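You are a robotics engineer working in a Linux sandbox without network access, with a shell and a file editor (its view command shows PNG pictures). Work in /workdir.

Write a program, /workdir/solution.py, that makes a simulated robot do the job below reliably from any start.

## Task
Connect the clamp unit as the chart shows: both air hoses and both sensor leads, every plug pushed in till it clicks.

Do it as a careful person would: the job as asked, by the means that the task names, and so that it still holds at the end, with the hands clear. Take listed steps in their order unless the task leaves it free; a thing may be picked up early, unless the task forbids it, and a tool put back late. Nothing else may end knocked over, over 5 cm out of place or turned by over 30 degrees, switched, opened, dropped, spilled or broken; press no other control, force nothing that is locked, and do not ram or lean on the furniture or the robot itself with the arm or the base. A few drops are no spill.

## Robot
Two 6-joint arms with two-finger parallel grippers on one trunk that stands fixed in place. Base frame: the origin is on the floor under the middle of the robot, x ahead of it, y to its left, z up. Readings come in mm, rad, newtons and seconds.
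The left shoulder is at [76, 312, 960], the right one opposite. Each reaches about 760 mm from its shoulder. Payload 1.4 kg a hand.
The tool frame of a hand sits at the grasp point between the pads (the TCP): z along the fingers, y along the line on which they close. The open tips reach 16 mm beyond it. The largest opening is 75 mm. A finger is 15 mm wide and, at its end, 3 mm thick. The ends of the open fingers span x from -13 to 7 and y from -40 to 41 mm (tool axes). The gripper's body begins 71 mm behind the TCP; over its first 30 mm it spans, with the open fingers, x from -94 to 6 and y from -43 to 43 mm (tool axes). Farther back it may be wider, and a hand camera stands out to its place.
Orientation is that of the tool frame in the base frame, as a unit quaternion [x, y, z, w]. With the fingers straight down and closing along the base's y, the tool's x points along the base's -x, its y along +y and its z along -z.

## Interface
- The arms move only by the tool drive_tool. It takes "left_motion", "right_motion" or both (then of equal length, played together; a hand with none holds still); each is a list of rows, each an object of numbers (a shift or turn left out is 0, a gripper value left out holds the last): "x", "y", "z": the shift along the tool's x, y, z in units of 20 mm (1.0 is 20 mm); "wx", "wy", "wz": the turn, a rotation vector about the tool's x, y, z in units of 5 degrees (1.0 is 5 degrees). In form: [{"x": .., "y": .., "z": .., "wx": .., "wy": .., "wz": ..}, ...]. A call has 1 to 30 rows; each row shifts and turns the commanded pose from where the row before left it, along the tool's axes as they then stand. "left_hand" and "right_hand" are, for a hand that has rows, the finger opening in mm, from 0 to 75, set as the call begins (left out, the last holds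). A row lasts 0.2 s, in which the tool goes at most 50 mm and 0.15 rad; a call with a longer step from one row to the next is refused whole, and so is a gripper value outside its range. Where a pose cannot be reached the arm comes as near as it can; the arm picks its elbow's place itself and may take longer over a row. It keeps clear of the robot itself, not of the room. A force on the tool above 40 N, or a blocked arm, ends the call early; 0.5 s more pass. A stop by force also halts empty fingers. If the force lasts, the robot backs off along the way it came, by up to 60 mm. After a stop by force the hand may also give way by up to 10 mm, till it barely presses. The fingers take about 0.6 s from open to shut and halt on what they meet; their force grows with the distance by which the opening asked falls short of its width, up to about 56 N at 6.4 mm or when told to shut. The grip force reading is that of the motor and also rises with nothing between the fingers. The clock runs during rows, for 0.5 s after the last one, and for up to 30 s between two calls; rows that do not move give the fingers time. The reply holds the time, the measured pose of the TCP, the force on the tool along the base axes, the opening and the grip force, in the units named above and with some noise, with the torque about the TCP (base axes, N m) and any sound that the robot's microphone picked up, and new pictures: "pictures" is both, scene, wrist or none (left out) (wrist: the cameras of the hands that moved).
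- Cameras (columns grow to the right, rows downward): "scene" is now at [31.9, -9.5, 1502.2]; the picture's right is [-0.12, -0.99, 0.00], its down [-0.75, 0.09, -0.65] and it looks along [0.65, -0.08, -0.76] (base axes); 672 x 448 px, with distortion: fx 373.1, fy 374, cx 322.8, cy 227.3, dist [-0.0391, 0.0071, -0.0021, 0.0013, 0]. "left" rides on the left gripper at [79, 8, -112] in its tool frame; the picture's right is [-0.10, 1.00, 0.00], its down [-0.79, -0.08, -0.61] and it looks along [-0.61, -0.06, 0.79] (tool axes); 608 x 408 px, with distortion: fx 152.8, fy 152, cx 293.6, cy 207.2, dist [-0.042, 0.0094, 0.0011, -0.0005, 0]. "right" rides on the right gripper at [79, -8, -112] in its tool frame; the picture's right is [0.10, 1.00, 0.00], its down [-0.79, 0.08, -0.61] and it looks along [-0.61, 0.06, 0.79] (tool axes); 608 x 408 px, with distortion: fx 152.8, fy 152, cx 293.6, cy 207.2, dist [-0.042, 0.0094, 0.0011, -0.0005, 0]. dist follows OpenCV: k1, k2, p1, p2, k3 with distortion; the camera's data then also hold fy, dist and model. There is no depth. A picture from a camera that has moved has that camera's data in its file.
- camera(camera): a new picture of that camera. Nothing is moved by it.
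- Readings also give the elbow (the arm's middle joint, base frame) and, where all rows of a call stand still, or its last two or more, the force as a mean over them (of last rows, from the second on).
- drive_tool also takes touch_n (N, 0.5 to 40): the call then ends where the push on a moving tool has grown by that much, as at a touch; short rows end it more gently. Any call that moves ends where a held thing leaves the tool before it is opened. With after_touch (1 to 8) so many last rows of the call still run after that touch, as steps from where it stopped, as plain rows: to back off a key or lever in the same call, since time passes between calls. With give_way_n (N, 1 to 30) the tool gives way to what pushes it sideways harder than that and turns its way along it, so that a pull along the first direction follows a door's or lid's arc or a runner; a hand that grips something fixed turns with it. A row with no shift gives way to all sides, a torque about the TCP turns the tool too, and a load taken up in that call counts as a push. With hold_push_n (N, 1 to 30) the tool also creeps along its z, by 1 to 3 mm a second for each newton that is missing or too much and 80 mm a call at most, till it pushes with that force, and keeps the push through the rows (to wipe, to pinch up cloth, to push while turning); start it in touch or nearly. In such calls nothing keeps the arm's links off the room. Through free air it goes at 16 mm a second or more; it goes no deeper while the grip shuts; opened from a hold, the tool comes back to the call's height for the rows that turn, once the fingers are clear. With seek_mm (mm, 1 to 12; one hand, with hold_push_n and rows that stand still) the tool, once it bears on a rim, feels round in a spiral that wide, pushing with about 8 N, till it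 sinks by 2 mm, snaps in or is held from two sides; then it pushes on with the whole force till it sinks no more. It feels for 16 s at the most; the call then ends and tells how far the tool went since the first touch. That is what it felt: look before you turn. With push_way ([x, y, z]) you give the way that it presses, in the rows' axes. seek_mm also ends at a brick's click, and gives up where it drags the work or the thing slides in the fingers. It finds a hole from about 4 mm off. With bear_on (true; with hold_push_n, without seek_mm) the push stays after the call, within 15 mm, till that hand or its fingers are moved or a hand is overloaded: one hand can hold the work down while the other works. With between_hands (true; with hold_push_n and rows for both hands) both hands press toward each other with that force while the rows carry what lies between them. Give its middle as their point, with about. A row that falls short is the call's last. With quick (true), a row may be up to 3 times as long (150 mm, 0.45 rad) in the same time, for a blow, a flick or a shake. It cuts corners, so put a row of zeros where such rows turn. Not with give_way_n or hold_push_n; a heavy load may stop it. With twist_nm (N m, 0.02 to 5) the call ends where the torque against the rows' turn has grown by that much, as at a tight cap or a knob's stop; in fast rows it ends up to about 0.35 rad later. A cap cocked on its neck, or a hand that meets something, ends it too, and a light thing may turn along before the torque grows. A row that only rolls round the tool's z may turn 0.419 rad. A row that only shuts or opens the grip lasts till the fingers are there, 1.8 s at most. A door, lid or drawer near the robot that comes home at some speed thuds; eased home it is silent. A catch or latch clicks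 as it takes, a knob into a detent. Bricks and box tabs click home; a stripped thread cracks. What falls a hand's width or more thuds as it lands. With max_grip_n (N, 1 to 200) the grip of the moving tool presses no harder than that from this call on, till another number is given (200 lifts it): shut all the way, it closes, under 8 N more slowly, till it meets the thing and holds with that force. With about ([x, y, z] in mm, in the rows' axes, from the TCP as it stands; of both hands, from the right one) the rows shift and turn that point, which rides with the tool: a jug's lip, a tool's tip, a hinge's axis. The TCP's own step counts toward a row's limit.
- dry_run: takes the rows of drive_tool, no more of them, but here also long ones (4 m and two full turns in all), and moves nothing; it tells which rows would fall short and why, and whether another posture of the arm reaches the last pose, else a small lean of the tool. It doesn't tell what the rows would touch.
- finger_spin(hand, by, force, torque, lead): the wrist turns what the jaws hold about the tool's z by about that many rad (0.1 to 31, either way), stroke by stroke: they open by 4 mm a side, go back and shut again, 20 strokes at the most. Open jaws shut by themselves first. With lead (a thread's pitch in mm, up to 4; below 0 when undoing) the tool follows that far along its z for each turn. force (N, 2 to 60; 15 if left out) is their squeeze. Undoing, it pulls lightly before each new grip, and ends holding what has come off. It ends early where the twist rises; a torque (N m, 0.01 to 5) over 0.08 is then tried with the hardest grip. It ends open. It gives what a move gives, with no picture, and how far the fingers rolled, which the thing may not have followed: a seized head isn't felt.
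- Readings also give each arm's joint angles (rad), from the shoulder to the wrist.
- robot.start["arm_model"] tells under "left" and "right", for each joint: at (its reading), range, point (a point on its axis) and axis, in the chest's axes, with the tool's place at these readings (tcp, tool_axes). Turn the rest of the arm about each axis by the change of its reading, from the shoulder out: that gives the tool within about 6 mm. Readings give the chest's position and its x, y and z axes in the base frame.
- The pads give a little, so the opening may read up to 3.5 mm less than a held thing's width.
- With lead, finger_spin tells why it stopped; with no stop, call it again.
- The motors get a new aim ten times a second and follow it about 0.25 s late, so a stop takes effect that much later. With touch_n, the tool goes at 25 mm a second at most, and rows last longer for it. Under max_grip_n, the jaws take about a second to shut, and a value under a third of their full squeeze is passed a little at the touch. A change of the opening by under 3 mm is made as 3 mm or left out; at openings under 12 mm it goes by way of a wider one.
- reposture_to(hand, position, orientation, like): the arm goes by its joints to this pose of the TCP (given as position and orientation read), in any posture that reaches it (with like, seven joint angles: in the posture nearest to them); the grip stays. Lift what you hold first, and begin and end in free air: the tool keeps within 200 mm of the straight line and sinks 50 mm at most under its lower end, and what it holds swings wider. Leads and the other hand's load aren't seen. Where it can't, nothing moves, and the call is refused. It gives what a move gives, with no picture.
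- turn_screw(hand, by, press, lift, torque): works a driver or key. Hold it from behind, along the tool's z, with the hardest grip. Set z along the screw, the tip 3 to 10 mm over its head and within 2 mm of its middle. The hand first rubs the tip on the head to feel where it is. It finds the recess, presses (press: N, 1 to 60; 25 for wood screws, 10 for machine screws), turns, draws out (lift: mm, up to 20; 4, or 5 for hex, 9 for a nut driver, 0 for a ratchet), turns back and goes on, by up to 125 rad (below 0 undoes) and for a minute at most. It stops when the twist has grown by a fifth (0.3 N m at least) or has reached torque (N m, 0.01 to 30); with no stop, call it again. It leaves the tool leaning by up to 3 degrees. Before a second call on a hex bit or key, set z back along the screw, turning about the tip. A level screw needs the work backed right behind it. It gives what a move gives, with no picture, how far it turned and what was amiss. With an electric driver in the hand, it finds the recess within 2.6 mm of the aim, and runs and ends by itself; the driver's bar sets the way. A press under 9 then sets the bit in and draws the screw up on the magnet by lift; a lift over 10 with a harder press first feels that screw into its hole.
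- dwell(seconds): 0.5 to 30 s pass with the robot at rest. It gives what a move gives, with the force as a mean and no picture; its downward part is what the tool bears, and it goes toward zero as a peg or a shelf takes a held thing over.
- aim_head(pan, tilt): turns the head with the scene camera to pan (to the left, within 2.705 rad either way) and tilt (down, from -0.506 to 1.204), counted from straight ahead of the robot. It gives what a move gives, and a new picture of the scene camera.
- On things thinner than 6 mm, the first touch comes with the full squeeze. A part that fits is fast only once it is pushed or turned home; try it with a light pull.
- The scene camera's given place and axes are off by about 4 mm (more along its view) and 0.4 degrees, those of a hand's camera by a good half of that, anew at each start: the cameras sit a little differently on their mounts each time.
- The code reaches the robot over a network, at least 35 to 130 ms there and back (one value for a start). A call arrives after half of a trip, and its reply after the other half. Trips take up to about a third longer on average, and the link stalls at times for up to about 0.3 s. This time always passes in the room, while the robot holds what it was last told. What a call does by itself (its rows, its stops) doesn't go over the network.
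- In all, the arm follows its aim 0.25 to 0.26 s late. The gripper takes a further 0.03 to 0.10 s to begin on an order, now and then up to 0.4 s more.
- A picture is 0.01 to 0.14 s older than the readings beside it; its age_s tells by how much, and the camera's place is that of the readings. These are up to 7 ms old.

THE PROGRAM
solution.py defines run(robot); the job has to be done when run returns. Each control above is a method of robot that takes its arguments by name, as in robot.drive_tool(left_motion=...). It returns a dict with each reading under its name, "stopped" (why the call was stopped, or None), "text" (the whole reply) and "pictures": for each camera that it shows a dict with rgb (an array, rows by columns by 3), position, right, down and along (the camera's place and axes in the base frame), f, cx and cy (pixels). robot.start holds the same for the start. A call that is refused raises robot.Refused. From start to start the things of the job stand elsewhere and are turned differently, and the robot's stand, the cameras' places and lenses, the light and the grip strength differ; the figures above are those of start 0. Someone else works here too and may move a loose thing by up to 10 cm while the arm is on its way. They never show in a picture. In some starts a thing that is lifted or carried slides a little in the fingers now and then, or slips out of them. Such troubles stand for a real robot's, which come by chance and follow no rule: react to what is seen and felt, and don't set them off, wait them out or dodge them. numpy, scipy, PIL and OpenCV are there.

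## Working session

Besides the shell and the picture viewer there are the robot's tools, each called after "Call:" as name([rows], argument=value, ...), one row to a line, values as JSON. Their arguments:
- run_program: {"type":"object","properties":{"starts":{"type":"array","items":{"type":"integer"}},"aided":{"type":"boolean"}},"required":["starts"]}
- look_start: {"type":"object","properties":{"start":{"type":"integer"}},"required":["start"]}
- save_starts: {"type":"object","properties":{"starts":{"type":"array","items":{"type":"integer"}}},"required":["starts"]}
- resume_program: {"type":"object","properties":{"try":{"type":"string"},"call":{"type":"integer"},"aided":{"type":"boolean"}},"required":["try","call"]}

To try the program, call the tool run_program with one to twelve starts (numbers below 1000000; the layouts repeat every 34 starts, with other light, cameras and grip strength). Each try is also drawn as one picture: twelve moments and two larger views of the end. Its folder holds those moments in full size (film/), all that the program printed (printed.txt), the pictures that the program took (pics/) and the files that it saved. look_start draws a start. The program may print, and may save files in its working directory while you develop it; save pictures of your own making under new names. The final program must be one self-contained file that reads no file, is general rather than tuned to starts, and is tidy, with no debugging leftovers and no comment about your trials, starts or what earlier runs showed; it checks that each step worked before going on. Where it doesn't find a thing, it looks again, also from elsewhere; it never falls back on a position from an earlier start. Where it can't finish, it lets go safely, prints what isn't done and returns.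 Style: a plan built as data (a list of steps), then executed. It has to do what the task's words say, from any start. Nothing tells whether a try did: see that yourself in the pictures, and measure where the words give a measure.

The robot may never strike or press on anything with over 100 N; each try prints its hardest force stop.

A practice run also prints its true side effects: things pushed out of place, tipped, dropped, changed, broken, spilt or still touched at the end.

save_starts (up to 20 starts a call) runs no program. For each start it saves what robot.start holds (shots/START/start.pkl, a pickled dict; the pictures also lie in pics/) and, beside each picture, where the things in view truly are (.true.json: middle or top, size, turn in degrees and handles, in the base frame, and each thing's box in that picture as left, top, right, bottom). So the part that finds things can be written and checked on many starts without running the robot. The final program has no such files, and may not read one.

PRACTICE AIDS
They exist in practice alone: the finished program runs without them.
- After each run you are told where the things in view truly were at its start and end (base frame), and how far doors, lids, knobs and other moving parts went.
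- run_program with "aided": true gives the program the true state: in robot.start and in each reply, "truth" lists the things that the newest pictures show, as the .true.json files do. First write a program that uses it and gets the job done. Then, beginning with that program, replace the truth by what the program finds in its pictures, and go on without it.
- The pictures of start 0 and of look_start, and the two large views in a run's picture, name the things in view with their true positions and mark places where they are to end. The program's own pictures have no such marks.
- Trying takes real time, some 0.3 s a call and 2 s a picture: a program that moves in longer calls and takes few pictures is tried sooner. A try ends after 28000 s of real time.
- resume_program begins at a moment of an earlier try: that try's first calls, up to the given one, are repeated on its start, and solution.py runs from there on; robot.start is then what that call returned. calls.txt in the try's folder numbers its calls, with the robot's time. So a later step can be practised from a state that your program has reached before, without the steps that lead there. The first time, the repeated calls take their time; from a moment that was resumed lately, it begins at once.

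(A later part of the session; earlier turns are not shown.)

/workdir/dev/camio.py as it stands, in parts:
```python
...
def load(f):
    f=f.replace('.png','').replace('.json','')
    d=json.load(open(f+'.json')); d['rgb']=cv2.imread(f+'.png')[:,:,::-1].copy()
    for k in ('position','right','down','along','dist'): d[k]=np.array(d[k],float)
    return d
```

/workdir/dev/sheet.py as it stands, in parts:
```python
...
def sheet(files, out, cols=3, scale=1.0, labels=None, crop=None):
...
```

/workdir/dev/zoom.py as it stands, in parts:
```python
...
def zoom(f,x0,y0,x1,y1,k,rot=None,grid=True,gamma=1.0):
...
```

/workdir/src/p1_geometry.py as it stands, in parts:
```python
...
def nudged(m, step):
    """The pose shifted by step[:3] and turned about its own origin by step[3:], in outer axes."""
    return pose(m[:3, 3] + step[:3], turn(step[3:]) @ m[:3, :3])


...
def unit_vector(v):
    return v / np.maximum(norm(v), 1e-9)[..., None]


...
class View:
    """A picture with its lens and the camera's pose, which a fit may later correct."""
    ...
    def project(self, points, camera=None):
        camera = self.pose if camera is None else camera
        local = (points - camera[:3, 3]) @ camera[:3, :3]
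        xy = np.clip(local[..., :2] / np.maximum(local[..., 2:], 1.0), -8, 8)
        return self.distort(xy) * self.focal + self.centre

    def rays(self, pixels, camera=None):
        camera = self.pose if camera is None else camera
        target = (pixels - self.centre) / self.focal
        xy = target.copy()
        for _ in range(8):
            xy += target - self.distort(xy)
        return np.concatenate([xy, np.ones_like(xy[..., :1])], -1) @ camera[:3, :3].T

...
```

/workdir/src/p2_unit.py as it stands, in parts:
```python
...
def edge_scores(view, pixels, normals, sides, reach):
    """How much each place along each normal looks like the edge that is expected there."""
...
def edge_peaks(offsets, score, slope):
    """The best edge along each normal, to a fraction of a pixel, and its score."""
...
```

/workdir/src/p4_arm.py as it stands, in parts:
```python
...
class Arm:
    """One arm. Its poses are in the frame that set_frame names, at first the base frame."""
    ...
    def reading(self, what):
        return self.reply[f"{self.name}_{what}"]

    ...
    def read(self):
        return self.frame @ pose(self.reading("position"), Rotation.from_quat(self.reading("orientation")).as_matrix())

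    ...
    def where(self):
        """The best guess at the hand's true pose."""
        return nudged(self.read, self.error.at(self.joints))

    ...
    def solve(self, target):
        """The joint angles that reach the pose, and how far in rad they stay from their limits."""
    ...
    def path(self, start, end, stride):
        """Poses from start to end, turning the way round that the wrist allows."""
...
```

```bash
cd /workdir && cat src/p4_arm.py dev/dbg.py
```

```text
# ---------------------------------------------------------------- the arms

FINGERS_DOWN = np.diag([-1.0, 1.0, -1.0])
JOINTS = [0, 1, 3, 4, 5, 6]  # of the seven readings, those that move
FINGER_TIP = np.array([0.0, 0.0, 16.0])
ROW_MM, ROW_RAD = 20.0, 5 * DEG
STILL = {"x": 0.0}


def attitude(heading, lean):
    """The hand with its camera behind it as seen along the heading, the fingers leant forward."""
    return turn(heading * EZ) @ turn(-lean * EY) @ FINGERS_DOWN


def hand_heading(m):
    return heading_of(np.cross(m[:3, 1], EZ))


def row_between(start, end):
    shift = start[:3, :3].T @ (end[:3, 3] - start[:3, 3]) / ROW_MM
    twist = turn_vector(start[:3, :3].T @ end[:3, :3]) / ROW_RAD
    return dict(zip(("x", "y", "z", "wx", "wy", "wz"), map(float, np.r_[shift, twist])))


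class ReadingError:
    """How far the hand truly is from where it is read: a smooth function of the joint angles,
    learnt from the pictures of the unit by a Kalman filter over random waves."""

    WAVES = 120
    SIZE = np.array([6, 6, 6, 2.2 * DEG, 2.2 * DEG, 2.2 * DEG])
    ROUGHNESS = spread(1.0, 0.3)

    def __init__(self):
        rng = np.random.default_rng(0)
        self.rates = rng.normal(size=(self.WAVES // 2, 6)) / [1.2, 2.0, 2.5, 2.0, 1.5, 2.5]
        self.weights = np.zeros(6 * self.WAVES)
        self.doubt = np.eye(6 * self.WAVES)

    def basis(self, joints):
        phase = self.rates @ joints
        return np.kron(np.diag(self.SIZE), np.r_[np.cos(phase), np.sin(phase)] / np.sqrt(self.WAVES / 2))

    def at(self, joints):
        return self.basis(joints) @ self.weights

    def doubt_at(self, joints):
        basis = self.basis(joints)
        return basis @ self.doubt @ basis.T + self.ROUGHNESS

    def learn(self, joints, error, doubt):
        before = self.doubt_at(joints)
        gain = self.doubt @ self.basis(joints).T @ np.linalg.inv(before)
        self.weights += gain @ (error - self.at(joints))
        self.doubt -= gain @ (before - doubt) @ gain.T


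class Arm:
    """One arm. Its poses are in the frame that set_frame names, at first the base frame."""

    def __init__(self, robot, name):
        self.robot, self.name = robot, name
        self.side = 1 if name == "left" else -1
        self.reply = robot.start
        model = robot.start["arm_model"][name]
        self.axes = unit_vector(np.array(model["axis"])[JOINTS])
        self.pivots, self.zero, self.limits = (np.array(model[k])[JOINTS] for k in ("point", "at", "range"))
        u, _, v = np.linalg.svd(np.array(model["tool_axes"]).T)
        self.tool = pose(model["tcp"], u @ v)
        self.frame = np.eye(4)
        self.mount = inverse(self.read) @ View(robot.start["pictures"][name]).given
        self.chest = pose(robot.start["chest position"], np.array(robot.start["chest axes"]).T)
        self.command = self.read
        self.error = ReadingError()

    def set_frame(self, frame):
        change = inverse(frame) @ inverse(self.frame)
        self.frame, self.chest, self.command = inverse(frame), change @ self.chest, change @ self.command

    def reading(self, what):
        return self.reply[f"{self.name}_{what}"]

    @property
    def joints(self):
        return np.array(self.reading("joint angles"))[JOINTS]

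    @property
    def read(self):
        return self.frame @ pose(self.reading("position"), Rotation.from_quat(self.reading("orientation")).as_matrix())

    @property
    def where(self):
        """The best guess at the hand's true pose."""
        return nudged(self.read, self.error.at(self.joints))

    @property
    def shoulder(self):
        return carry(self.chest, self.pivots[0])

    def forward(self, joints):
        """The hand's pose at these joint angles, and its rates of change with them."""
        m, axes, pivots = self.chest, [], []
        for axis, pivot, rotation in zip(self.axes, self.pivots, turn(self.axes * (joints - self.zero)[:, None])):
            axes.append(m[:3, :3] @ axis)
            pivots.append(carry(m, pivot))
            m = m @ pose(pivot - rotation @ pivot, rotation)
        m = m @ self.tool
        return m, np.vstack([np.cross(axes, m[:3, 3] - pivots).T, np.transpose(axes)])

    def solve(self, target):
        """The joint angles that reach the pose, and how far in rad they stay from their limits."""
        bearing = heading_of(target[:3, 3] - self.shoulder)
        joints = np.array([-self.side * bearing, 0.4, 1.9, 0.5, np.pi / 2,
                           self.side * wrap(hand_heading(target) - bearing)])
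        for _ in range(25):
            m, rates = self.forward(joints)
            miss = gap(m, target)
            if norm(miss[:3]) < 0.05 and norm(miss[3:]) < 0.001:
                return joints, float(min((joints - self.limits[:, 0]).min(), (self.limits[:, 1] - joints).min(),
                                         (joints[2] - 0.45) / 2))
            step = np.linalg.lstsq(rates, miss, rcond=None)[0]
            joints = joints + step / max(1.0, np.abs(step).max() / 0.4)
        return joints, -1.0

    def reading_for(self, target):
        """What the readings will show when the hand is truly at the target."""
        joints, room = self.solve(target)
        return nudged(target, -self.error.at(joints if room > -1 else self.joints))

    def path(self, start, end, stride):
        """Poses from start to end, turning the way round that the wrist allows."""
        headings = []
        for m in (start, end):
            bearing = heading_of(m[:3, 3] - self.shoulder)
            headings.append(bearing + wrap(hand_heading(m) - bearing))
        swing = (headings[1] - headings[0]) * EZ
        rest = turn_vector(start[:3, :3].T @ turn(-swing) @ end[:3, :3])
        shift = end[:3, 3] - start[:3, 3]
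        count = int(max(norm(shift) / stride, (norm(swing) + norm(rest)) / min(0.14, stride / 200))) + 1
        return [pose(start[:3, 3] + t * shift, turn(t * swing) @ start[:3, :3] @ turn(t * rest))
                for t in np.arange(1, count + 1) / count]

    def drive(self, rows, opening=None, **options):
        options[f"{self.name}_motion"] = rows
        if opening is not None:
            options[f"{self.name}_hand"] = float(opening)
        self.reply = self.robot.drive_tool(**options)
        if self.reply["stopped"]:
            self.command = self.read
        return self.reply

    def follow(self, aims, stride=35, settle=1, opening=None, picture=False, **options):
        """Commands the hand through poses given as readings."""
        poses = [self.command]
        for aim in aims:
            poses += self.path(poses[-1], aim, stride)
        poses += poses[-1:] * settle
        for first in range(0, len(poses) - 1, 30):
            part = poses[first:first + 31]
            self.command = part[-1]
            if picture and first + 31 >= len(poses):
                options["pictures"] = "wrist"
            self.drive([row_between(a, b) for a, b in zip(part, part[1:])], opening, **options)
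            if self.reply["stopped"]:
                break
        return self.reply

    def move(self, *targets, **options):
        return self.follow([self.reading_for(target) for target in targets], **options)

    def look(self):
        """A new picture from the hand's camera, its pose corrected by the unit where that shows."""
        picture = self.reply.get("pictures", {}).get(self.name)
        if picture is None:
            picture = self.robot.camera(camera=self.name)["pictures"][self.name]
        view = View(picture)
        half = self.reading("width") / 2
        finger = np.array([(-6, 0, 16), (5, 0, 16), (5, 3, 16), (-6, 3, 16), (4, 0, -55), (4, 30, -58),
                           (-60, 0, -55), (-60, 30, -62), (4, 30, -75)]) + half * EY
        for body in (finger, finger * [1, -1, 1], [(x, y, z) for x in (0, -90) for y in (-42, 42) for z in (-62, -200)]):
            view.hide(np.array(body, float), self.mount, 3)
        view.pose = self.where @ self.mount
        lever = np.eye(6)
        lever[:3, 3:] = np.cross(view.pose[:3, 3] - self.where[:3, 3], np.eye(3))
        view.doubt = lever @ self.error.doubt_at(self.joints) @ lever.T
        balance(view, view.pose)
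        reach = np.clip(3.5 * view.focal[0] * np.sqrt(view.doubt[3:, 3:].diagonal().max()), 4.5, 20)
        camera, doubt, share = fit_camera(view, view.pose, view.doubt, reach)
        view.anchored = share > 0.5
        view.share = share
        if view.anchored:
            view.pose, view.doubt = camera, doubt
            back = np.linalg.inv(lever)
            self.error.learn(self.joints, gap(self.read, camera @ inverse(self.mount)), back @ doubt @ back.T)
        view.hand = view.pose @ inverse(self.mount)
        return view


# ================= development only
import pickle as _pk, time as _tm
np.set_printoptions(precision=2, suppress=True, linewidth=200)
_LOG = []
def say(*a):
    with open('dbg.txt', 'a') as f: print(*a, file=f)
def deg6(e): return np.round(np.asarray(e) * [1, 1, 1, 1 / DEG, 1 / DEG, 1 / DEG], 1)
class Spy:
    def __init__(s, robot): s.r = robot; s.start = robot.start; s.Refused = robot.Refused; s.n = 0; s.truth = robot.start.get('truth')
    def __getattr__(s, name):
        def call(**k):
            rep = getattr(s.r, name)(**k); s.n += 1
            if rep.get('truth'): s.truth = rep['truth']
            _LOG.append((name, k, {a: b for a, b in rep.items() if a != 'pictures'}))
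            for c, p in rep.get('pictures', {}).items():
                _pk.dump({a: b for a, b in p.items() if a != 'rgb'}, open(f'c{s.n:03d}_{c}.pk', 'wb'))
            return rep
        return call
def dump_log(): _pk.dump(_LOG, open('log.pkl', 'wb'))
def extra(rep): return [l for l in rep['text'].split('\n') if not any(l.startswith(p) for p in ('left_', 'right_', 'chest', 'head', 'time_s', 'left joints', 'right joints'))]
def show(arm, tag=''):
    r = arm.reply
    say(arm.robot.n, tag, 't', r['time_s'], 'at', arm.where[:3, 3], 'lag', deg6(gap(arm.command, arm.read)), 'F', arm.reading('contact_force'), 'w', arm.reading('width'), arm.reading('gripper_force'), extra(r))
def true_plugs(robot, unit, colour):
    return [(carry(inverse(unit), t['centre']), t['yaw'], t['tilt']) for t in robot.truth if 'plug' in t['name'] and colour in t['name']]
```

```bash
cd /workdir && cat dev/x2.py dev/x4.py dev/replay.py dev/camio.py dev/sheet.py dev/zoom.py dev/layouts.py
```

```text
STIFF = np.array([180, 270, 275, 13.3, 13.9, 12]) * 1000.0
PLAY = np.array([0.1, 0.25, 0.2, 0.7, 0.6, 0.6]) * DEG
def run(robot):
    robot = Spy(robot)
    try:
        s = _pk.load(open('/workdir/shots/5/start.pkl','rb'))
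        class R: start = s
        a = Arm(R, 'left')
        a.robot = robot; a.reply = robot.start
        a.command = nudged(a.read, -np.array([3.0, 0.6, 0.2, 0.1*DEG, -0.4*DEG, 0.3*DEG]))
        ref = nudged(a.read, np.r_[8.3, 0, 0, 0, 0, 0])
        def plug(): return [(t['centre'], t['yaw'], t['tilt']) for t in robot.truth if t['name'] == 'black hose plug'][0]
        def rep(tag):
            r = a.reply
            say(tag, r['time_s'], deg6(gap(ref, a.read)), r['left_contact_force'], r['left_wrist_torque'], extra(r), plug() if r.get('pictures') else '')
        def joints_of(m):
            q = a.joints; tgt = nudged(a.forward(q)[0], gap(a.read, m))
            for _ in range(5):
                mm, J = a.forward(q); q = q + np.linalg.solve(J, gap(mm, tgt))
            return q, J
        def pose_of(q): return nudged(a.read, gap(a.forward(a.joints)[0], a.forward(q)[0]))
        q, J = joints_of(ref); sign = np.sign(np.linalg.solve(J, np.r_[1., 0, 0, 0, 0, 0])); lag = sign * PLAY
        def place(goal):
            nonlocal lag
            for i in range(4):
                q, J = joints_of(goal); qb, _ = joints_of(nudged(goal, np.r_[-4, 0, 0, 0, 0, 0]))
                back = pose_of(qb + lag - 2.2 * sign * PLAY); fwd = pose_of(q + lag)
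                a.follow([back, back, back], settle=0, stride=10) if False else None
                poses = [a.command] + a.path(a.command, back, 8) + [back] + a.path(back, fwd, 3) + [fwd]
                a.command = fwd; a.drive([row_between(p, n) for p, n in zip(poses, poses[1:])])
                e = gap(a.read, goal); say('   place', deg6(e), lag / DEG)
                lag = lag + joints_of(goal)[0] - joints_of(a.read)[0]
                if norm(e[1:3]) < 0.4: break
        goal = nudged(ref, np.r_[-4, 1, 0.5, 0, 0, 0]); place(goal)
        tip = inverse(a.read)[:3, :3] @ np.array([40, 0, -7.5])
        for k in range(2):
            e = gap(a.read, goal); e[0] = 0
            a.follow([nudged(a.command, e * 0.5 + np.r_[2.5, 0, 0, 0, 0, 0])], stride=3, settle=3); rep('  step')
        def step(f, tag):
            q, J = joints_of(a.command); _, J = a.forward(a.joints)
            F = -np.array(a.reply.get('left_mean force') or a.reading('contact_force'))
            dF = (f * EX - F) * [0.8, 0.7, 0.7]
            w = gap(a.read, goal)[3:] * 0.7; arm = a.read[:3, :3] @ tip
            move = np.r_[-np.cross(w, arm), w]
            dq = np.linalg.solve(J, move) + J.T @ np.r_[dF, 0, 0, 0] / STIFF
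            a.follow([pose_of(q + dq)], stride=6, settle=3, picture=True); say(a.reply.get('left_mean force'), end=' ') if False else None
            rep('%s %d %s' % (tag, f, a.reply.get('left_mean force')))
            return 'heard' in a.reply['text'] or a.reply['stopped']
        for f in (4, 5, 6, 7, 8, 9, 10, 13, 16, 19, 22, 24, 26, 28, 30, 32, 34):
            if step(f, 'push'): break
        if not a.reply['stopped']:
            for f in (12, 6, 2, 0, 0): step(f, 'ease')
        a.drive([STILL] * 4, opening=35, pictures='wrist'); rep('open')
        a.follow([nudged(a.command, np.r_[-10, 0, 60, 0, 0, 0])], picture=True); rep('away')
    finally: dump_log()
def run(robot):
    robot = Spy(robot)
    try:
        arms = {n: Arm(robot, n) for n in ('left', 'right')}
        for a in arms.values(): a.move(pose([230, a.side * 470, 1000], attitude(0, 0)))
        view = View(robot.aim_head(pan=0.0, tilt=1.0)['pictures']['scene'])
        U = pose([463.3, -79.5, 740]); T = robot.truth
        for a in arms.values(): a.set_frame(U)
        L = 28 * DEG
        def hand(c, h, z, rev=False, lean=L):
            R = attitude(h + np.pi * rev, lean); p = np.r_[c[:2], z] + level(h) * (-10.5 if rev else -4.5)
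            return pose(p - R @ FINGER_TIP, R)
        def head(tag):
            robot.camera(camera='scene'); say(tag, robot.n, true_plugs(robot, U, colour))
        def take(a, c, h, rev):
            a.move(hand(c, h, 70, rev), opening=35, picture=True); v = a.look(); show(a, 'hover %.2f' % v.share)
            a.move(hand(c, h, 22, rev), picture=True); v = a.look(); show(a, 'low %.2f' % v.share)
            a.follow([nudged(a.command, gap(v.hand, hand(c, h, 22, rev)))])
            a.follow([nudged(a.command, np.r_[0, 0, -30, 0, 0, 0])], touch_n=3, picture=True, settle=0, stride=5); show(a, 'touch')
            a.drive([STILL] * 3, opening=0, pictures='wrist'); show(a, 'shut')
        for name, colour, y0, stage in (('left', 'blue', 225, np.array([40, 470])), ('right', 'green', -275, np.array([40, -440]))):
            a = arms[name]; robot.truth = T
            P = sorted(true_plugs(robot, U, colour), key=lambda p: a.side * p[0][1])
            a.move(pose([-70, y0, 90], attitude(0, L)), opening=35, picture=True); v = a.look(); show(a, 'cal %.2f' % v.share)
            c, yaw, _ = P[1]; h = (yaw - 90) * DEG
            take(a, c, h, True)
            a.move(hand(c, h, 40, True), picture=True); head('lift40')
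            a.move(hand(c, h, 130, True), picture=True); head('lift130')
            h2 = -a.side * np.pi / 2; c2 = np.array([-40, a.side * 420])
            a.move(hand(c2, h2, 130, True), picture=True); head('turned'); show(a)
            a.move(hand(c2, h2, 15, True), picture=True); head('lowered')
            a.follow([nudged(a.command, np.r_[0, 0, -30, 0, 0, 0])], touch_n=3, settle=0, stride=5); show(a, 'touch')
            a.drive([STILL] * 3, opening=35); a.move(hand(c2, h2, 100, True), picture=True); head('released')
            P = true_plugs(robot, U, colour); c3 = min(P, key=lambda p: norm(p[0][:2] - c2))[0]
            a.move(hand(c3, 0, 100)); take(a, c3, h2, False)
            a.move(hand(c3, h2, 130), picture=True); head('lift')
            c4 = np.array([-60, y0]); a.move(hand(c4, 0, 130), picture=True); head('over')
            c4 = np.array([-34, y0]); a.move(hand(c4, 0, 44), picture=True); head('front')
    finally: dump_log()
"""Rebuilds the views of an earlier run: tmp/views_<run>.pk = list of dicts."""
import pickle,sys,glob,os; sys.path.insert(0,'dev')
exec(open('src/p1_geometry.py').read()+open('src/p2_unit.py').read()+open('src/p4_arm.py').read())
from camio import load
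def views(run):
    st=int(run.split('start')[1]); L=pickle.load(open(f'runs/{run}/log.pkl','rb'))
    class R: start=pickle.load(open(f'shots/{st}/start.pkl','rb'))
    arms={n:Arm(R,n) for n in ('left','right')}
    pics={c:[f for f in sorted(glob.glob(f'runs/{run}/pics/*_{c}.png'))][1:] for c in ('left','right','scene')}
    U=None; out=[]; last=None
    for i,(n,k,rep) in enumerate(L):
        if 'left_position' in rep: last=rep
        for c in pics:
            if not os.path.exists(f'runs/{run}/c{i+1:03d}_{c}.pk'): continue
            f=pics[c].pop(0); p=load(f)
            if c=='scene':
                v=View(p)
                if U is None:
                    U=find_unit(v); cam=v.pose; gain=View(p).rgb.mean((0,1))/v.rgb.mean((0,1))
                    for a in arms.values(): a.set_frame(U)
                out.append(dict(f=f,n=i+1,cam=c,pose=cam,U=U,truth=rep.get('truth')))
            else:
                a=arms[c]; a.reply=dict(last,pictures={c:p}); v=a.look()
                out.append(dict(f=f,n=i+1,cam=c,pose=v.pose,hand=v.hand,mount=a.mount,share=v.share,width=a.reading('width'),U=U,truth=rep.get('truth')))
    pickle.dump(out,open(f'tmp/views_{run}.pk','wb')); print(run,len(out))
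for r in sys.argv[1:]: views(r)
import json,cv2,numpy as np
from scipy.spatial.transform import Rotation as Rot
np.set_printoptions(precision=2, suppress=True, linewidth=170)
def load(f):
    f=f.replace('.png','').replace('.json','')
    d=json.load(open(f+'.json')); d['rgb']=cv2.imread(f+'.png')[:,:,::-1].copy()
    for k in ('position','right','down','along','dist'): d[k]=np.array(d[k],float)
    return d
import sys, cv2, numpy as np
def sheet(files, out, cols=3, scale=1.0, labels=None, crop=None):
    ims=[]
    for i,f in enumerate(files):
        im=cv2.imread(f) if isinstance(f,str) else f
        if crop: im=im[crop[1]:crop[3],crop[0]:crop[2]]
        if scale!=1: im=cv2.resize(im,None,fx=scale,fy=scale,interpolation=cv2.INTER_AREA if scale<1 else cv2.INTER_CUBIC)
        im=im.copy()
        cv2.putText(im,str(labels[i]) if labels else (f[-30:] if isinstance(f,str) else str(i)),(4,16),0,0.5,(0,255,255),1)
        ims.append(im)
    h=max(i.shape[0] for i in ims); w=max(i.shape[1] for i in ims)
    rows=(len(ims)+cols-1)//cols
    S=np.zeros((rows*h,cols*w,3),np.uint8)
    for i,im in enumerate(ims):
        S[(i//cols)*h:(i//cols)*h+im.shape[0],(i%cols)*w:(i%cols)*w+im.shape[1]]=im
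    cv2.imwrite(out,S)
if __name__=='__main__':
    sheet(sys.argv[4:],sys.argv[1],int(sys.argv[2]),float(sys.argv[3]))
import sys,cv2,numpy as np
def zoom(f,x0,y0,x1,y1,k,rot=None,grid=True,gamma=1.0):
    im=cv2.imread(f) if isinstance(f,str) else f
    if rot is None: rot=isinstance(f,str) and 'scene' not in f
    if rot: im=cv2.rotate(im,cv2.ROTATE_180)
    z=cv2.resize(im[y0:y1,x0:x1],None,fx=k,fy=k,interpolation=cv2.INTER_CUBIC)
    z=(255*(z/255.)**gamma).astype(np.uint8)
    if grid:
        for x in range((x0+9)//10*10,x1,10):
            X=int((x-x0+.5)*k); cv2.line(z,(X,0),(X,6),(0,255,255),1)
            if x%20==0: cv2.putText(z,str(x),(X-12,18),0,0.4,(0,255,255),1)
        for y in range((y0+9)//10*10,y1,10):
            Y=int((y-y0+.5)*k); cv2.line(z,(0,Y),(6,Y),(0,255,255),1); cv2.putText(z,str(y),(8,Y+4),0,0.4,(0,255,255),1)
    return z
import pickle,json,sys
exec(open('src/p1_geometry.py').read()+open('src/p2_unit.py').read())
out={}
for st in range(34):
    s=pickle.load(open(f'shots/{st}/start.pkl','rb')); v=View(s['pictures']['scene']); U=find_unit(v)
    T=json.load(open(f'shots/{st}/pics/000_scene.true.json'))
    if isinstance(T,dict): T=T['things']
    out[st]=(U,v.pose,T)
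pickle.dump(out,open('tmp/layouts.pk','wb'))
```

View /workdir/start0/pics/000_scene.png

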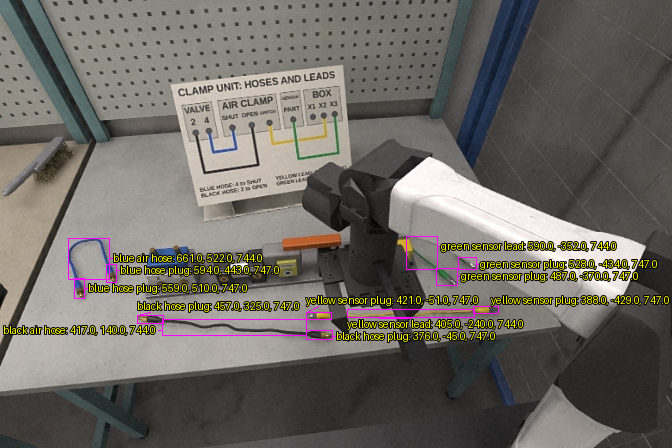

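```bash
cd /workdir && export OMP_NUM_THREADS=1 OPENBLAS_NUM_THREADS=1 && python3 - <<'E'
import pickle,numpy as np
np.set_printoptions(precision=1,suppress=True)
for r in ('006_start5','010_start4','010_start5','014_start5'):
    V=pickle.load(open(f'tmp/views_{r}.pk','rb'))
    print(r)
    for i,v in enumerate(V):
        print(i,v['f'].split('/')[-1],v['n'],v.get('hand',v['pose'])[:3,3],'%.2f'%v.get('share',0),v.get('width'), len(v['truth'] or []))
E
python3 - <<'E'
import sys; sys.path.insert(0,'/workdir/dev')
from zoom import zoom
import cv2,glob
f=sorted(glob.glob('/workdir/runs/010_start4/pics/*_scene.png'))[1]
cv2.imwrite('/workdir/tmp/a.png',zoom(f,20,130,640,330,2))
E
```

```text
006_start5
0 003_scene.png 3 [-437.4   78.4  756.3] 0.00 None 12
1 004_left.png 4 [-71.  279.4  86.6] 0.75 35.0 12
2 006_left.png 5 [-67.4 149.3  91.1] 0.84 35.0 13
3 007_left.png 6 [-97.9 441.7  74.9] 0.00 35.0 12
4 009_left.png 7 [-100.6  442.5   34.8] 0.00 35.0 12
5 010_left.png 8 [-101.1  442.4   15.4] 0.00 35.0 12
6 011_left.png 9 [-101.1  442.1   15.4] 0.00 12.6 12
7 012_left.png 10 [-95.7 441.7  57.8] 0.00 12.6 12
8 014_left.png 11 [-98.  277.7  57.4] 0.76 12.6 12
9 015_left.png 12 [-55.4 276.2  58.9] 0.77 12.6 12
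10 016_left.png 13 [-41.7 276.1  59.4] 0.72 12.6 12
11 018_left.png 14 [-45.4 276.1  58. ] 0.75 12.6 12
12 019_left.png 15 [-46.2 275.9  56.8] 0.74 12.6 12
13 020_left.png 16 [-46.5 275.   56.8] 0.74 12.6 12
14 023_left.png 18 [-41.2 273.   57.4] 0.73 12.6 12
15 025_left.png 20 [-38.7 273.1  57.3] 0.74 12.6 12
16 027_left.png 22 [-38.3 273.2  57.9] 0.77 12.6 12
17 030_left.png 24 [-38.1 273.7  57.3] 0.77 12.6 12
18 032_left.png 26 [-38.  273.8  53.5] 0.78 12.7 12
19 035_left.png 28 [-37.7 273.8  52.2] 0.77 12.7 12
20 037_left.png 30 [-37.4 273.9  50.6] 0.73 12.7 12
010_start4
0 003_scene.png 3 [-438.    23.6  747.6] 0.00 None 12
1 004_left.png 4 [-74.3 144.6  94.7] 0.85 35.0 13
2 006_left.png 5 [-59.2 135.9  60.1] 0.84 35.0 13
3 036_left.png 30 [  8.  421.8  28.6] 0.70 35.0 12
4 037_left.png 31 [ 22.7 419.5  20.7] 0.66 35.0 12
5 040_right.png 33 [ -68.4 -108.1   84.1] 0.82 35.0 13
6 042_right.png 34 [ -56.1 -106.7   60.4] 0.80 35.0 13
7 072_right.png 59 [ -33.6 -466.5   26.4] 0.70 35.0 13
8 073_right.png 60 [ -19.6 -476.    21.9] 0.68 35.0 13
010_start5
0 003_scene.png 3 [-437.4   78.5  756.3] 0.00 None 12
1 004_left.png 4 [-69.9 140.9  87.2] 0.87 35.0 13
2 006_left.png 5 [-58.4 134.2  59. ] 0.81 35.0 13
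3 036_left.png 30 [-26.4 467.7  25.2] 0.76 35.0 12
4 037_left.png 31 [ -8.5 465.8  28.1] 0.72 34.7 12
5 040_right.png 33 [ -67.1 -100.6   87.7] 0.83 35.0 13
6 041_right.png 34 [ -57.1 -102.8   60.8] 0.79 35.0 13
7 071_right.png 59 [ -72.2 -425.9   24.5] 0.76 35.0 12
8 073_right.png 60 [ -63.2 -432.    21.9] 0.75 35.0 12
014_start5
0 003_scene.png 3 [-437.5   78.4  756.3] 0.00 None 12
1 004_left.png 4 [-70.2 226.   86.7] 0.82 35.0 12
2 005_left.png 5 [ -4.6 483.7  85.9] 0.88 35.0 12
3 007_left.png 6 [ -8.5 481.5  35.9] 0.71 35.0 12
4 009_left.png 8 [ -7.1 481.4  15.4] 0.68 35.0 12
5 010_left.png 9 [ -7.  481.7  14.8] 0.71 12.7 12
6 012_left.png 10 [ -4.3 481.3  50.8] 0.85 12.6 12
7 013_scene.png 11 [-437.5   78.4  756.3] 0.00 None 12
8 014_left.png 12 [ -4.  481.4 141.6] 0.82 12.6 12
9 015_scene.png 13 [-437.5   78.4  756.3] 0.00 None 12
10 016_left.png 14 [-35.4 420.2 142.8] 0.00 12.6 12
11 017_scene.png 15 [-437.5   78.4  756.3] 0.00 None 12
12 018_left.png 16 [-38.  419.5  27.5] 0.00 12.6 12
13 019_scene.png 17 [-437.5   78.4  756.3] 0.00 None 12
14 022_left.png 20 [-35.4 420.8 111.5] 0.00 34.6 12
15 023_scene.png 21 [-437.5   78.4  756.3] 0.00 None 12
16 025_left.png 23 [-39.5 431.   83.4] 0.71 34.6 12
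17 027_left.png 24 [-38.8 431.1  36.4] 0.84 34.6 12
18 029_left.png 26 [-40.  431.   14.3] 0.00 34.6 12
19 030_left.png 27 [-40.5 430.8  13.8] 0.67 12.6 12
20 032_left.png 28 [-40.7 432.2 139.1] 0.66 12.6 12
21 033_scene.png 29 [-437.5   78.4  756.3] 0.00 None 12
22 034_left.png 30 [-72.  223.8 141.3] 0.82 12.6 12
23 035_scene.png 31 [-437.5   78.4  756.3] 0.00 None 12
24 036_left.png 32 [-48.7 228.5  54.4] 0.80 12.6 13
25 037_scene.png 33 [-437.5   78.4  756.3] 0.00 None 13
26 038_right.png 34 [ -69.7 -274.6   88.8] 0.80 35.0 13
27 039_right.png 35 [  78.8 -450.1   83.3] 0.88 35.0 13
28 040_right.png 36 [  72.  -448.9   38.1] 0.63 35.0 13
29 043_right.png 38 [  76.9 -444.7   17.3] 0.74 35.0 13
30 044_right.png 39 [  76.6 -443.5   17.3] 0.69 12.7 13
31 045_right.png 40 [  77.9 -445.3   49.7] 0.70 12.7 13
32 047_scene.png 41 [-437.5   78.4  756.3] 0.00 None 13
33 048_right.png 42 [  78.6 -445.7  139.4] 0.66 12.7 13
34 049_scene.png 43 [-437.5   78.4  756.3] 0.00 None 13
35 050_right.png 44 [ -39.4 -423.3  140. ] 0.00 12.7 13
36 051_scene.png 45 [-437.5   78.4  756.3] 0.00 None 13
37 052_right.png 46 [ -42.1 -421.6   29.6] 0.00 12.7 13
38 053_scene.png 47 [-437.5   78.4  756.3] 0.00 None 13
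39 056_right.png 50 [ -41.4 -422.9  111.5] 0.00 34.8 13
40 057_scene.png 51 [-437.5   78.4  756.3] 0.00 None 13
41 059_right.png 53 [ -43.2 -431.4   90.2] 0.54 34.8 13
42 061_right.png 54 [ -45.2 -431.4   42.2] 0.39 34.8 13
43 063_right.png 56 [ -46.4 -430.    18.2] 0.59 34.8 13
44 064_right.png 57 [ -45.3 -429.9   18.4] 0.86 12.7 13
45 066_right.png 58 [ -43.5 -429.4   24.2] 0.76 12.7 13
46 067_scene.png 59 [-437.5   78.4  756.3] 0.00 None 13
47 068_right.png 60 [ -42.5 -266.3   26. ] 0.68 12.6 13
48 069_scene.png 61 [-437.5   78.4  756.3] 0.00 None 13
49 070_right.png 62 [ -41.1 -266.8   17.9] 0.68 12.6 13
50 071_scene.png 63 [-437.5   78.4  756.3] 0.00 None 13
```

View /workdir/tmp/a.png

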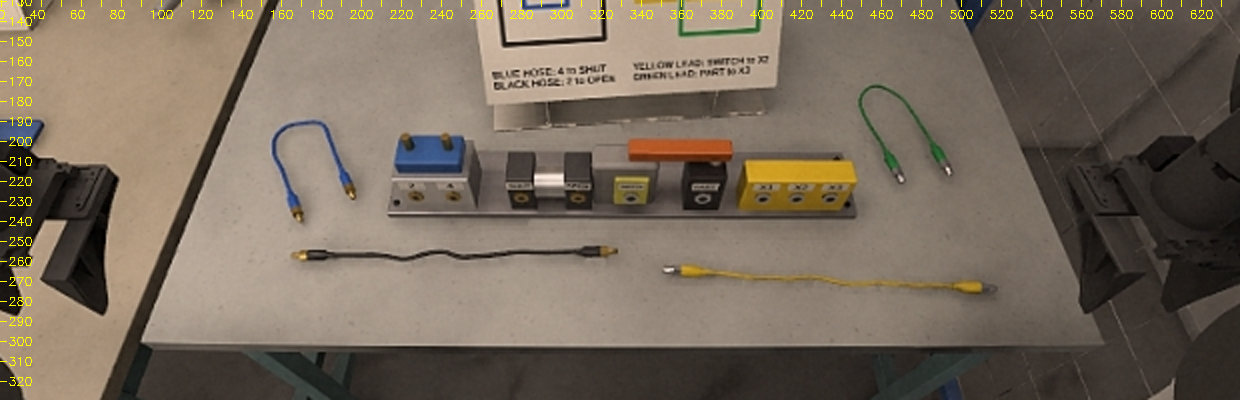

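```bash
cd /workdir && python3 - <<'E'
import sys; sys.path.insert(0,'/workdir/dev')
from zoom import zoom
from sheet import sheet
import cv2,glob
fs=['runs/006_start5/pics/007_left.png','runs/006_start5/pics/009_left.png','runs/006_start5/pics/014_left.png','runs/014_start5/pics/005_left.png','runs/014_start5/pics/040_right.png','runs/014_start5/pics/048_right.png']
sheet([zoom(f,200,130,420,350,2,grid=False) for f in fs],'tmp/b.png',3,labels=[f[-14:] for f in fs])
E
```

```text
(no output)
```

View /workdir/tmp/b.png

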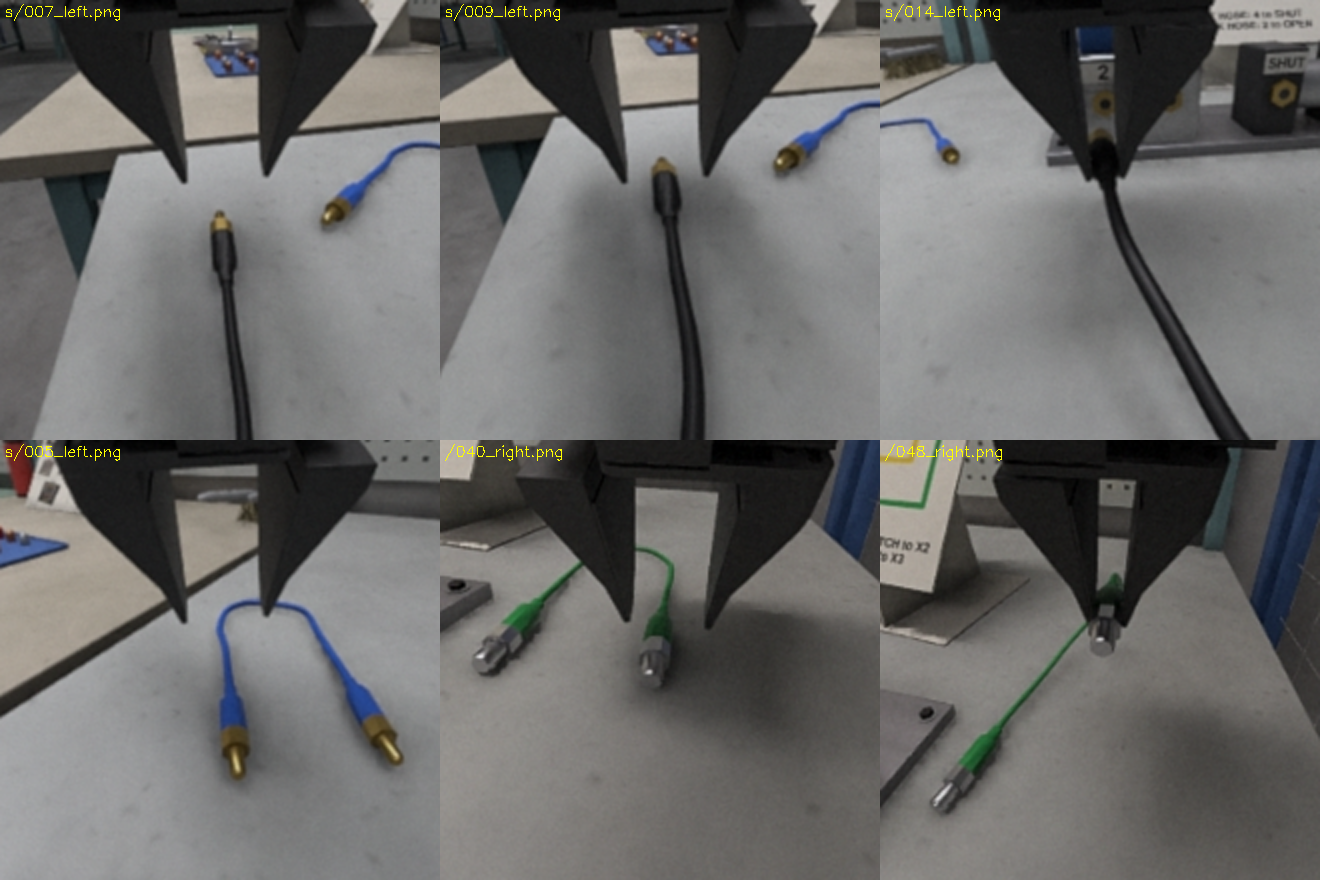

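```bash
cd /workdir && python3 - <<'E'
import sys; sys.path.insert(0,'/workdir/dev')
from zoom import zoom
from sheet import sheet
import cv2,glob
fs=['shots/3/pics/000_left.png','shots/7/pics/000_right.png','runs/014_start5/pics/005_left.png','runs/014_start5/pics/048_right.png']
sheet([zoom(f,225,120,395,240,4,gamma=0.6) for f in fs],'tmp/b.png',2,labels=['']*4)
E
```

```text
(no output)
```

View /workdir/tmp/b.png

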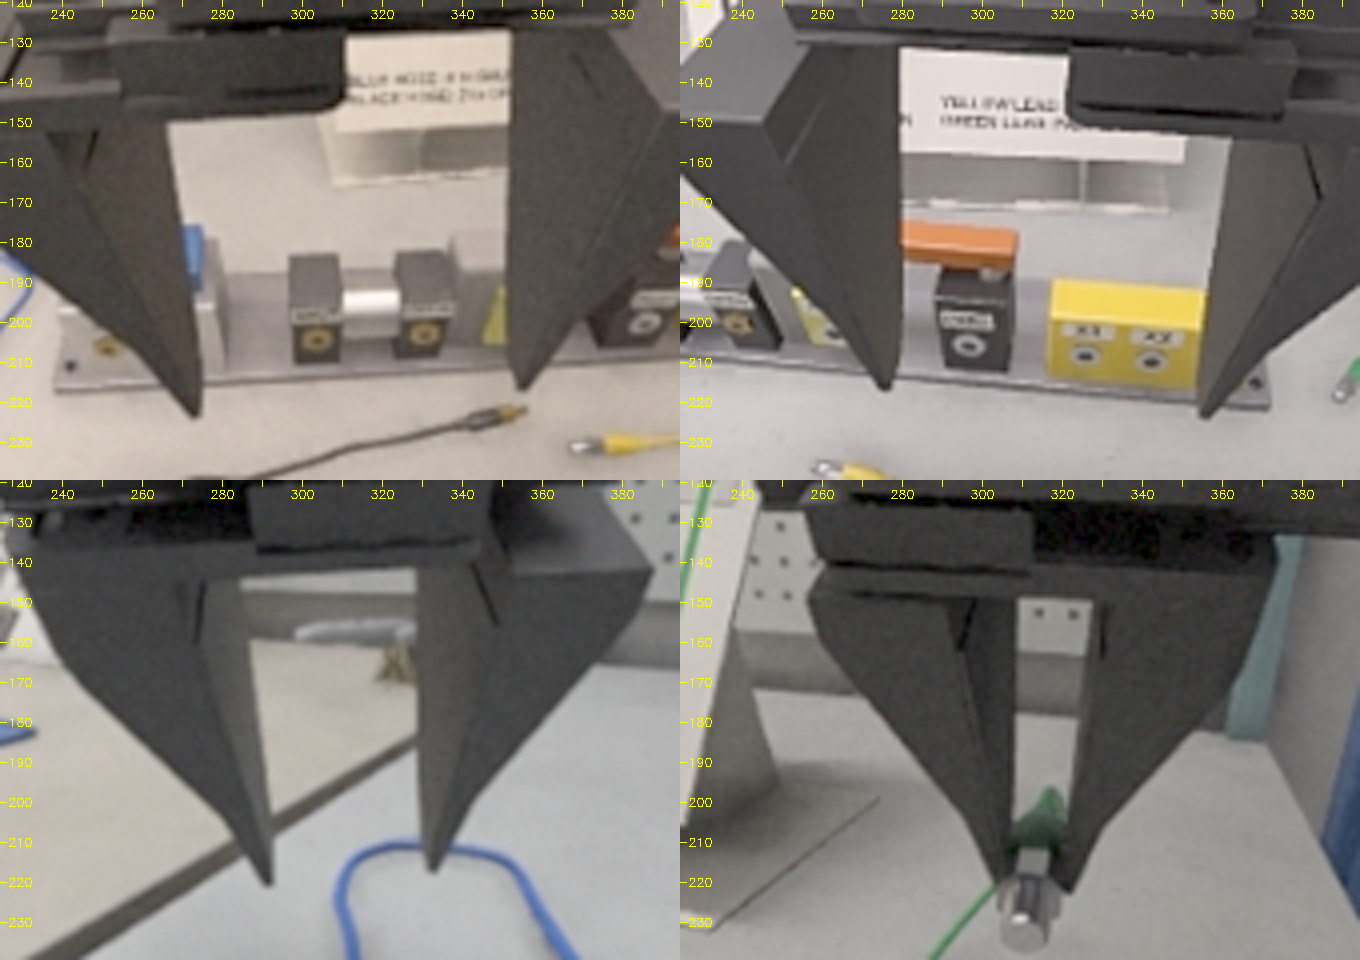

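```bash
cd /workdir && export OMP_NUM_THREADS=1 OPENBLAS_NUM_THREADS=1 && cat > dev/finger.py <<'E'
import pickle,sys,glob; sys.path.insert(0,'dev')
exec(open('src/p1_geometry.py').read()+open('src/p2_unit.py').read()+open('src/p4_arm.py').read())
from camio import load
D=[]
for st in range(36):
    class R: start=pickle.load(open(f'shots/{st}/start.pkl','rb'))
    for n in ('left','right'):
        a=Arm(R,n); v=View(R.start['pictures'][n]); v.rgb/=np.percentile(v.rgb[150:260,220:380].reshape(-1,3),75,axis=0)
        D.append((v,a.mount,a.reading('width'),(st,n)))
for r in ('006_start5','010_start4','010_start5','014_start5'):
    for d in pickle.load(open(f'tmp/views_{r}.pk','rb')):
        if d['cam']=='scene': continue
        v=View(load(d['f'])); v.rgb/=np.percentile(v.rgb[100:260,220:380].reshape(-1,3),75,axis=0)
        D.append((v,d['mount'],d['width'],(int(r.split('start')[1]),d['cam'])))
v,m,w,_=[d for d in D if d[3]==(5,'left') and d[2]==35][0]
for p,x in (((292.5,220),0),((292.5,205),-8),((286.5,155),-25),((290,220),0),((281,201),3),((243,168),4)):
    r=v.rays(np.array([607-p[0],407-p[1]],float),m); print(p,m[:3,3]+r*(x-m[0,3])/r[0]-[0,w/2,0])
pickle.dump([(d[0].__dict__,)+d[1:] for d in D],open('tmp/fing.pk','wb'))
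E
python3 dev/finger.py
```

```text
(292.5, 220) [ 0.    4.08 22.01]
(292.5, 205) [-8.    2.38  7.34]
(286.5, 155) [-25.     2.19 -37.75]
(290, 220) [ 0.    6.54 21.62]
(281, 201) [  3.     9.47 -14.31]
(243, 168) [  4.    26.46 -51.  ]
```

```bash
cd /workdir && export OMP_NUM_THREADS=1 OPENBLAS_NUM_THREADS=1 && cat > dev/finger2.py <<'E'
import pickle,sys,glob; sys.path.insert(0,'dev')
exec(open('src/p1_geometry.py').read()+open('src/p2_unit.py').read()+open('src/p4_arm.py').read())
np.set_printoptions(precision=2,suppress=True,linewidth=170)
D=[]
for d in pickle.load(open('tmp/fing.pk','rb')):
    v=View.__new__(View); v.__dict__=d[0]; D.append((v,)+d[1:])
D=[d for i,d in enumerate(D) if i<72 or i%2==0]
# outline: inner far edge up from the tip, tip, outer near edge
P=np.array([(-25,0,-38),(-6,0,5),(3,0,16),(3,2.5,16),(4,7,-14),(4,24,-50)],float); P0=P.copy()
keys=sorted({d[3] for d in D}); off={k:np.zeros(3) for k in keys}
SEG=[(0,np.linspace(.15,.9,8)),(1,np.linspace(.2,.75,4)),(2,np.array([.5])),(3,np.linspace(.15,.9,7)),(4,np.linspace(.1,.8,8))]
W=np.array([[(1-t)*(k==i)+t*(k==i+1) for k in range(6)] for i,ts in SEG for t in ts]); T=np.array([[(k==i+1)*1.-(k==i) for k in range(6)] for i,ts in SEG for t in ts])
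def pts(P,w):
    a=W@P+[0,w/2,0]; t=T@P
    return np.vstack([a,a*[1,-1,1]]),np.vstack([t,-t*[1,-1,1]])
for it,span in enumerate((5,5,4,3,2.5,2,2,2)):
    n=18+3*len(keys); A=np.zeros((n,n)); b=np.zeros(n); res=[]
    for v,m,w,k in D:
        cam=nudged(m,np.r_[off[k],0,0,0]); p,t=pts(P,w); px=v.project(p,cam)
        nr=unit_vector(v.project(p+0.01*t,cam)-px)[:,::-1]*[1,-1]
        c=v.project(np.array([[0,w/2+4,-20]]),cam); s=np.sign(((px[3]-c[0])*nr[3]).sum()); nr*=s
        sides=np.tile([[[.15]*3,[.9]*3]],(len(p),1,1))
        f,sc=edge_peaks(*edge_scores(v,px,nr,sides,span))
        J=np.zeros((len(p),n))
        for j in range(18):
            Q=P.copy(); Q.flat[j]+=0.1; J[:,j]=((v.project(pts(Q,w)[0],cam)-px)*nr).sum(1)*10
        for j in range(3): J[:,18+3*keys.index(k)+j]=((v.project(p-0.1*np.eye(3)[j],cam)-px)*nr).sum(1)*10
        wt=(sc>0.3)*sc/(1+(f/(span/2.5))**2)*(1 if w>70 else 0.5)
        A+=J.T@(J*wt[:,None])/0.3**2; b+=J.T@(wt*f)/0.3**2; res.append(np.where(sc>0.3,f,np.nan))
    sig=np.r_[[8,.05,8,8,.05,8,4,.05,.2,4,1,.2,3,5,8,3,8,8],[1.5]*(3*len(keys))]
    x=np.r_[(P-P0).ravel(),np.concatenate([off[k] for k in keys])]
    d=np.linalg.solve(A+np.diag(sig**-2.),b-x/sig**2); P+=d[:18].reshape(6,3)
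    for i,k in enumerate(keys): off[k]+=d[18+3*i:21+3*i]
    res=np.array(res); print(it,'mad',np.nanmedian(np.abs(res)),'found',np.mean(np.isfinite(res)))
print(P); O=np.array([off[k] for k in keys]); print(O.mean(0),O.std(0),O[::2].mean(0),O[1::2].mean(0)); print(off[5,'left'],off[5,'right'],off[4,'left'],off[4,'right'])
for lo,hi in ((70,80),(30,40),(10,20)): print(np.nanmedian(res[[lo<d[2]<hi for d in D]],0))
E
python3 dev/finger2.py 2>&1 | grep -v Warn
```

```text
  for lo,hi in ((70,80),(30,40),(10,20)): print(np.nanmedian(res[[lo<d[2]<hi for d in D]],0))
0 mad 2.1912799438011366 found 0.7111148197596796
1 mad 0.1909949077373486 found 0.8179238985313751
2 mad 0.15274771586838307 found 0.7908878504672897
3 mad 0.306063027263858 found 0.19742990654205608
4 mad 1.507615056635956 found 0.07176234979973298
5 mad 0.8459309394572662 found 0.28220961281708945
6 mad 0.6081731042580842 found 0.4576101468624833
7 mad 0.3519407507707919 found 0.5817757009345794
[[-32.85   0.19 -12.34]
 [ -4.45   0.07  13.35]
 [  5.36  -0.02  16.03]
 [  6.81   2.53  15.99]
 [  7.25   7.27 -12.15]
 [  7.48  23.21 -51.01]]
[-0.03  0.56 -0.03] [1.39 1.41 2.42] [-0.    0.49 -0.16] [-0.06  0.62  0.1 ]
[-0.91 -2.24  3.82] [-2.86  0.63  1.82] [ 1.42  2.31 -1.3 ] [-0.13 -2.7   0.36]
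[-1.21 -0.63 -0.12  0.15  0.58  0.66 -0.06  0.07   nan   nan   nan   nan -0.3  -0.04 -0.09 -0.07 -0.08 -0.15 -0.12 -0.19 -0.19 -0.2  -0.18 -0.1  -0.12 -0.1  -0.05 -0.13
 -1.16 -0.69 -0.15  0.22  0.53  0.64 -0.11   nan   nan   nan   nan   nan -0.27  0.01 -0.02 -0.04 -0.12 -0.08 -0.2  -0.25 -0.22 -0.16 -0.34 -0.21 -0.25 -0.12 -0.17 -0.17]
[-0.96 -0.78 -0.3   0.03  0.25  0.2  -0.14   nan   nan   nan   nan   nan -0.43 -0.33 -0.21 -0.31 -0.35 -0.22 -0.22 -0.32 -0.63 -0.7  -0.66 -0.7  -0.72 -0.69 -0.72 -0.55
 -1.22 -0.82 -0.56  0.03  0.04  0.16 -0.41   nan   nan   nan   nan   nan -1.09 -0.23 -0.23 -0.33 -0.41 -0.39 -0.33 -0.44 -0.25 -0.35 -0.91 -1.04 -0.45 -0.41 -1.04 -0.64]
[-0.7  -0.5  -0.26 -0.19   nan   nan   nan   nan -0.04  0.17  0.42  0.38 -1.02 -0.31 -0.24 -0.19 -0.17 -0.12 -0.08  0.03 -0.47 -0.53 -0.46 -0.59 -0.67 -0.6  -0.61 -0.72
 -0.78 -0.75 -0.37 -0.24   nan   nan   nan   nan -1.38 -1.53 -1.4  -1.15 -0.36 -0.19 -0.17 -0.13 -0.26 -0.24 -0.25 -0.13 -0.6  -0.76 -0.71 -0.91 -0.9  -0.56 -1.   -0.55]
```

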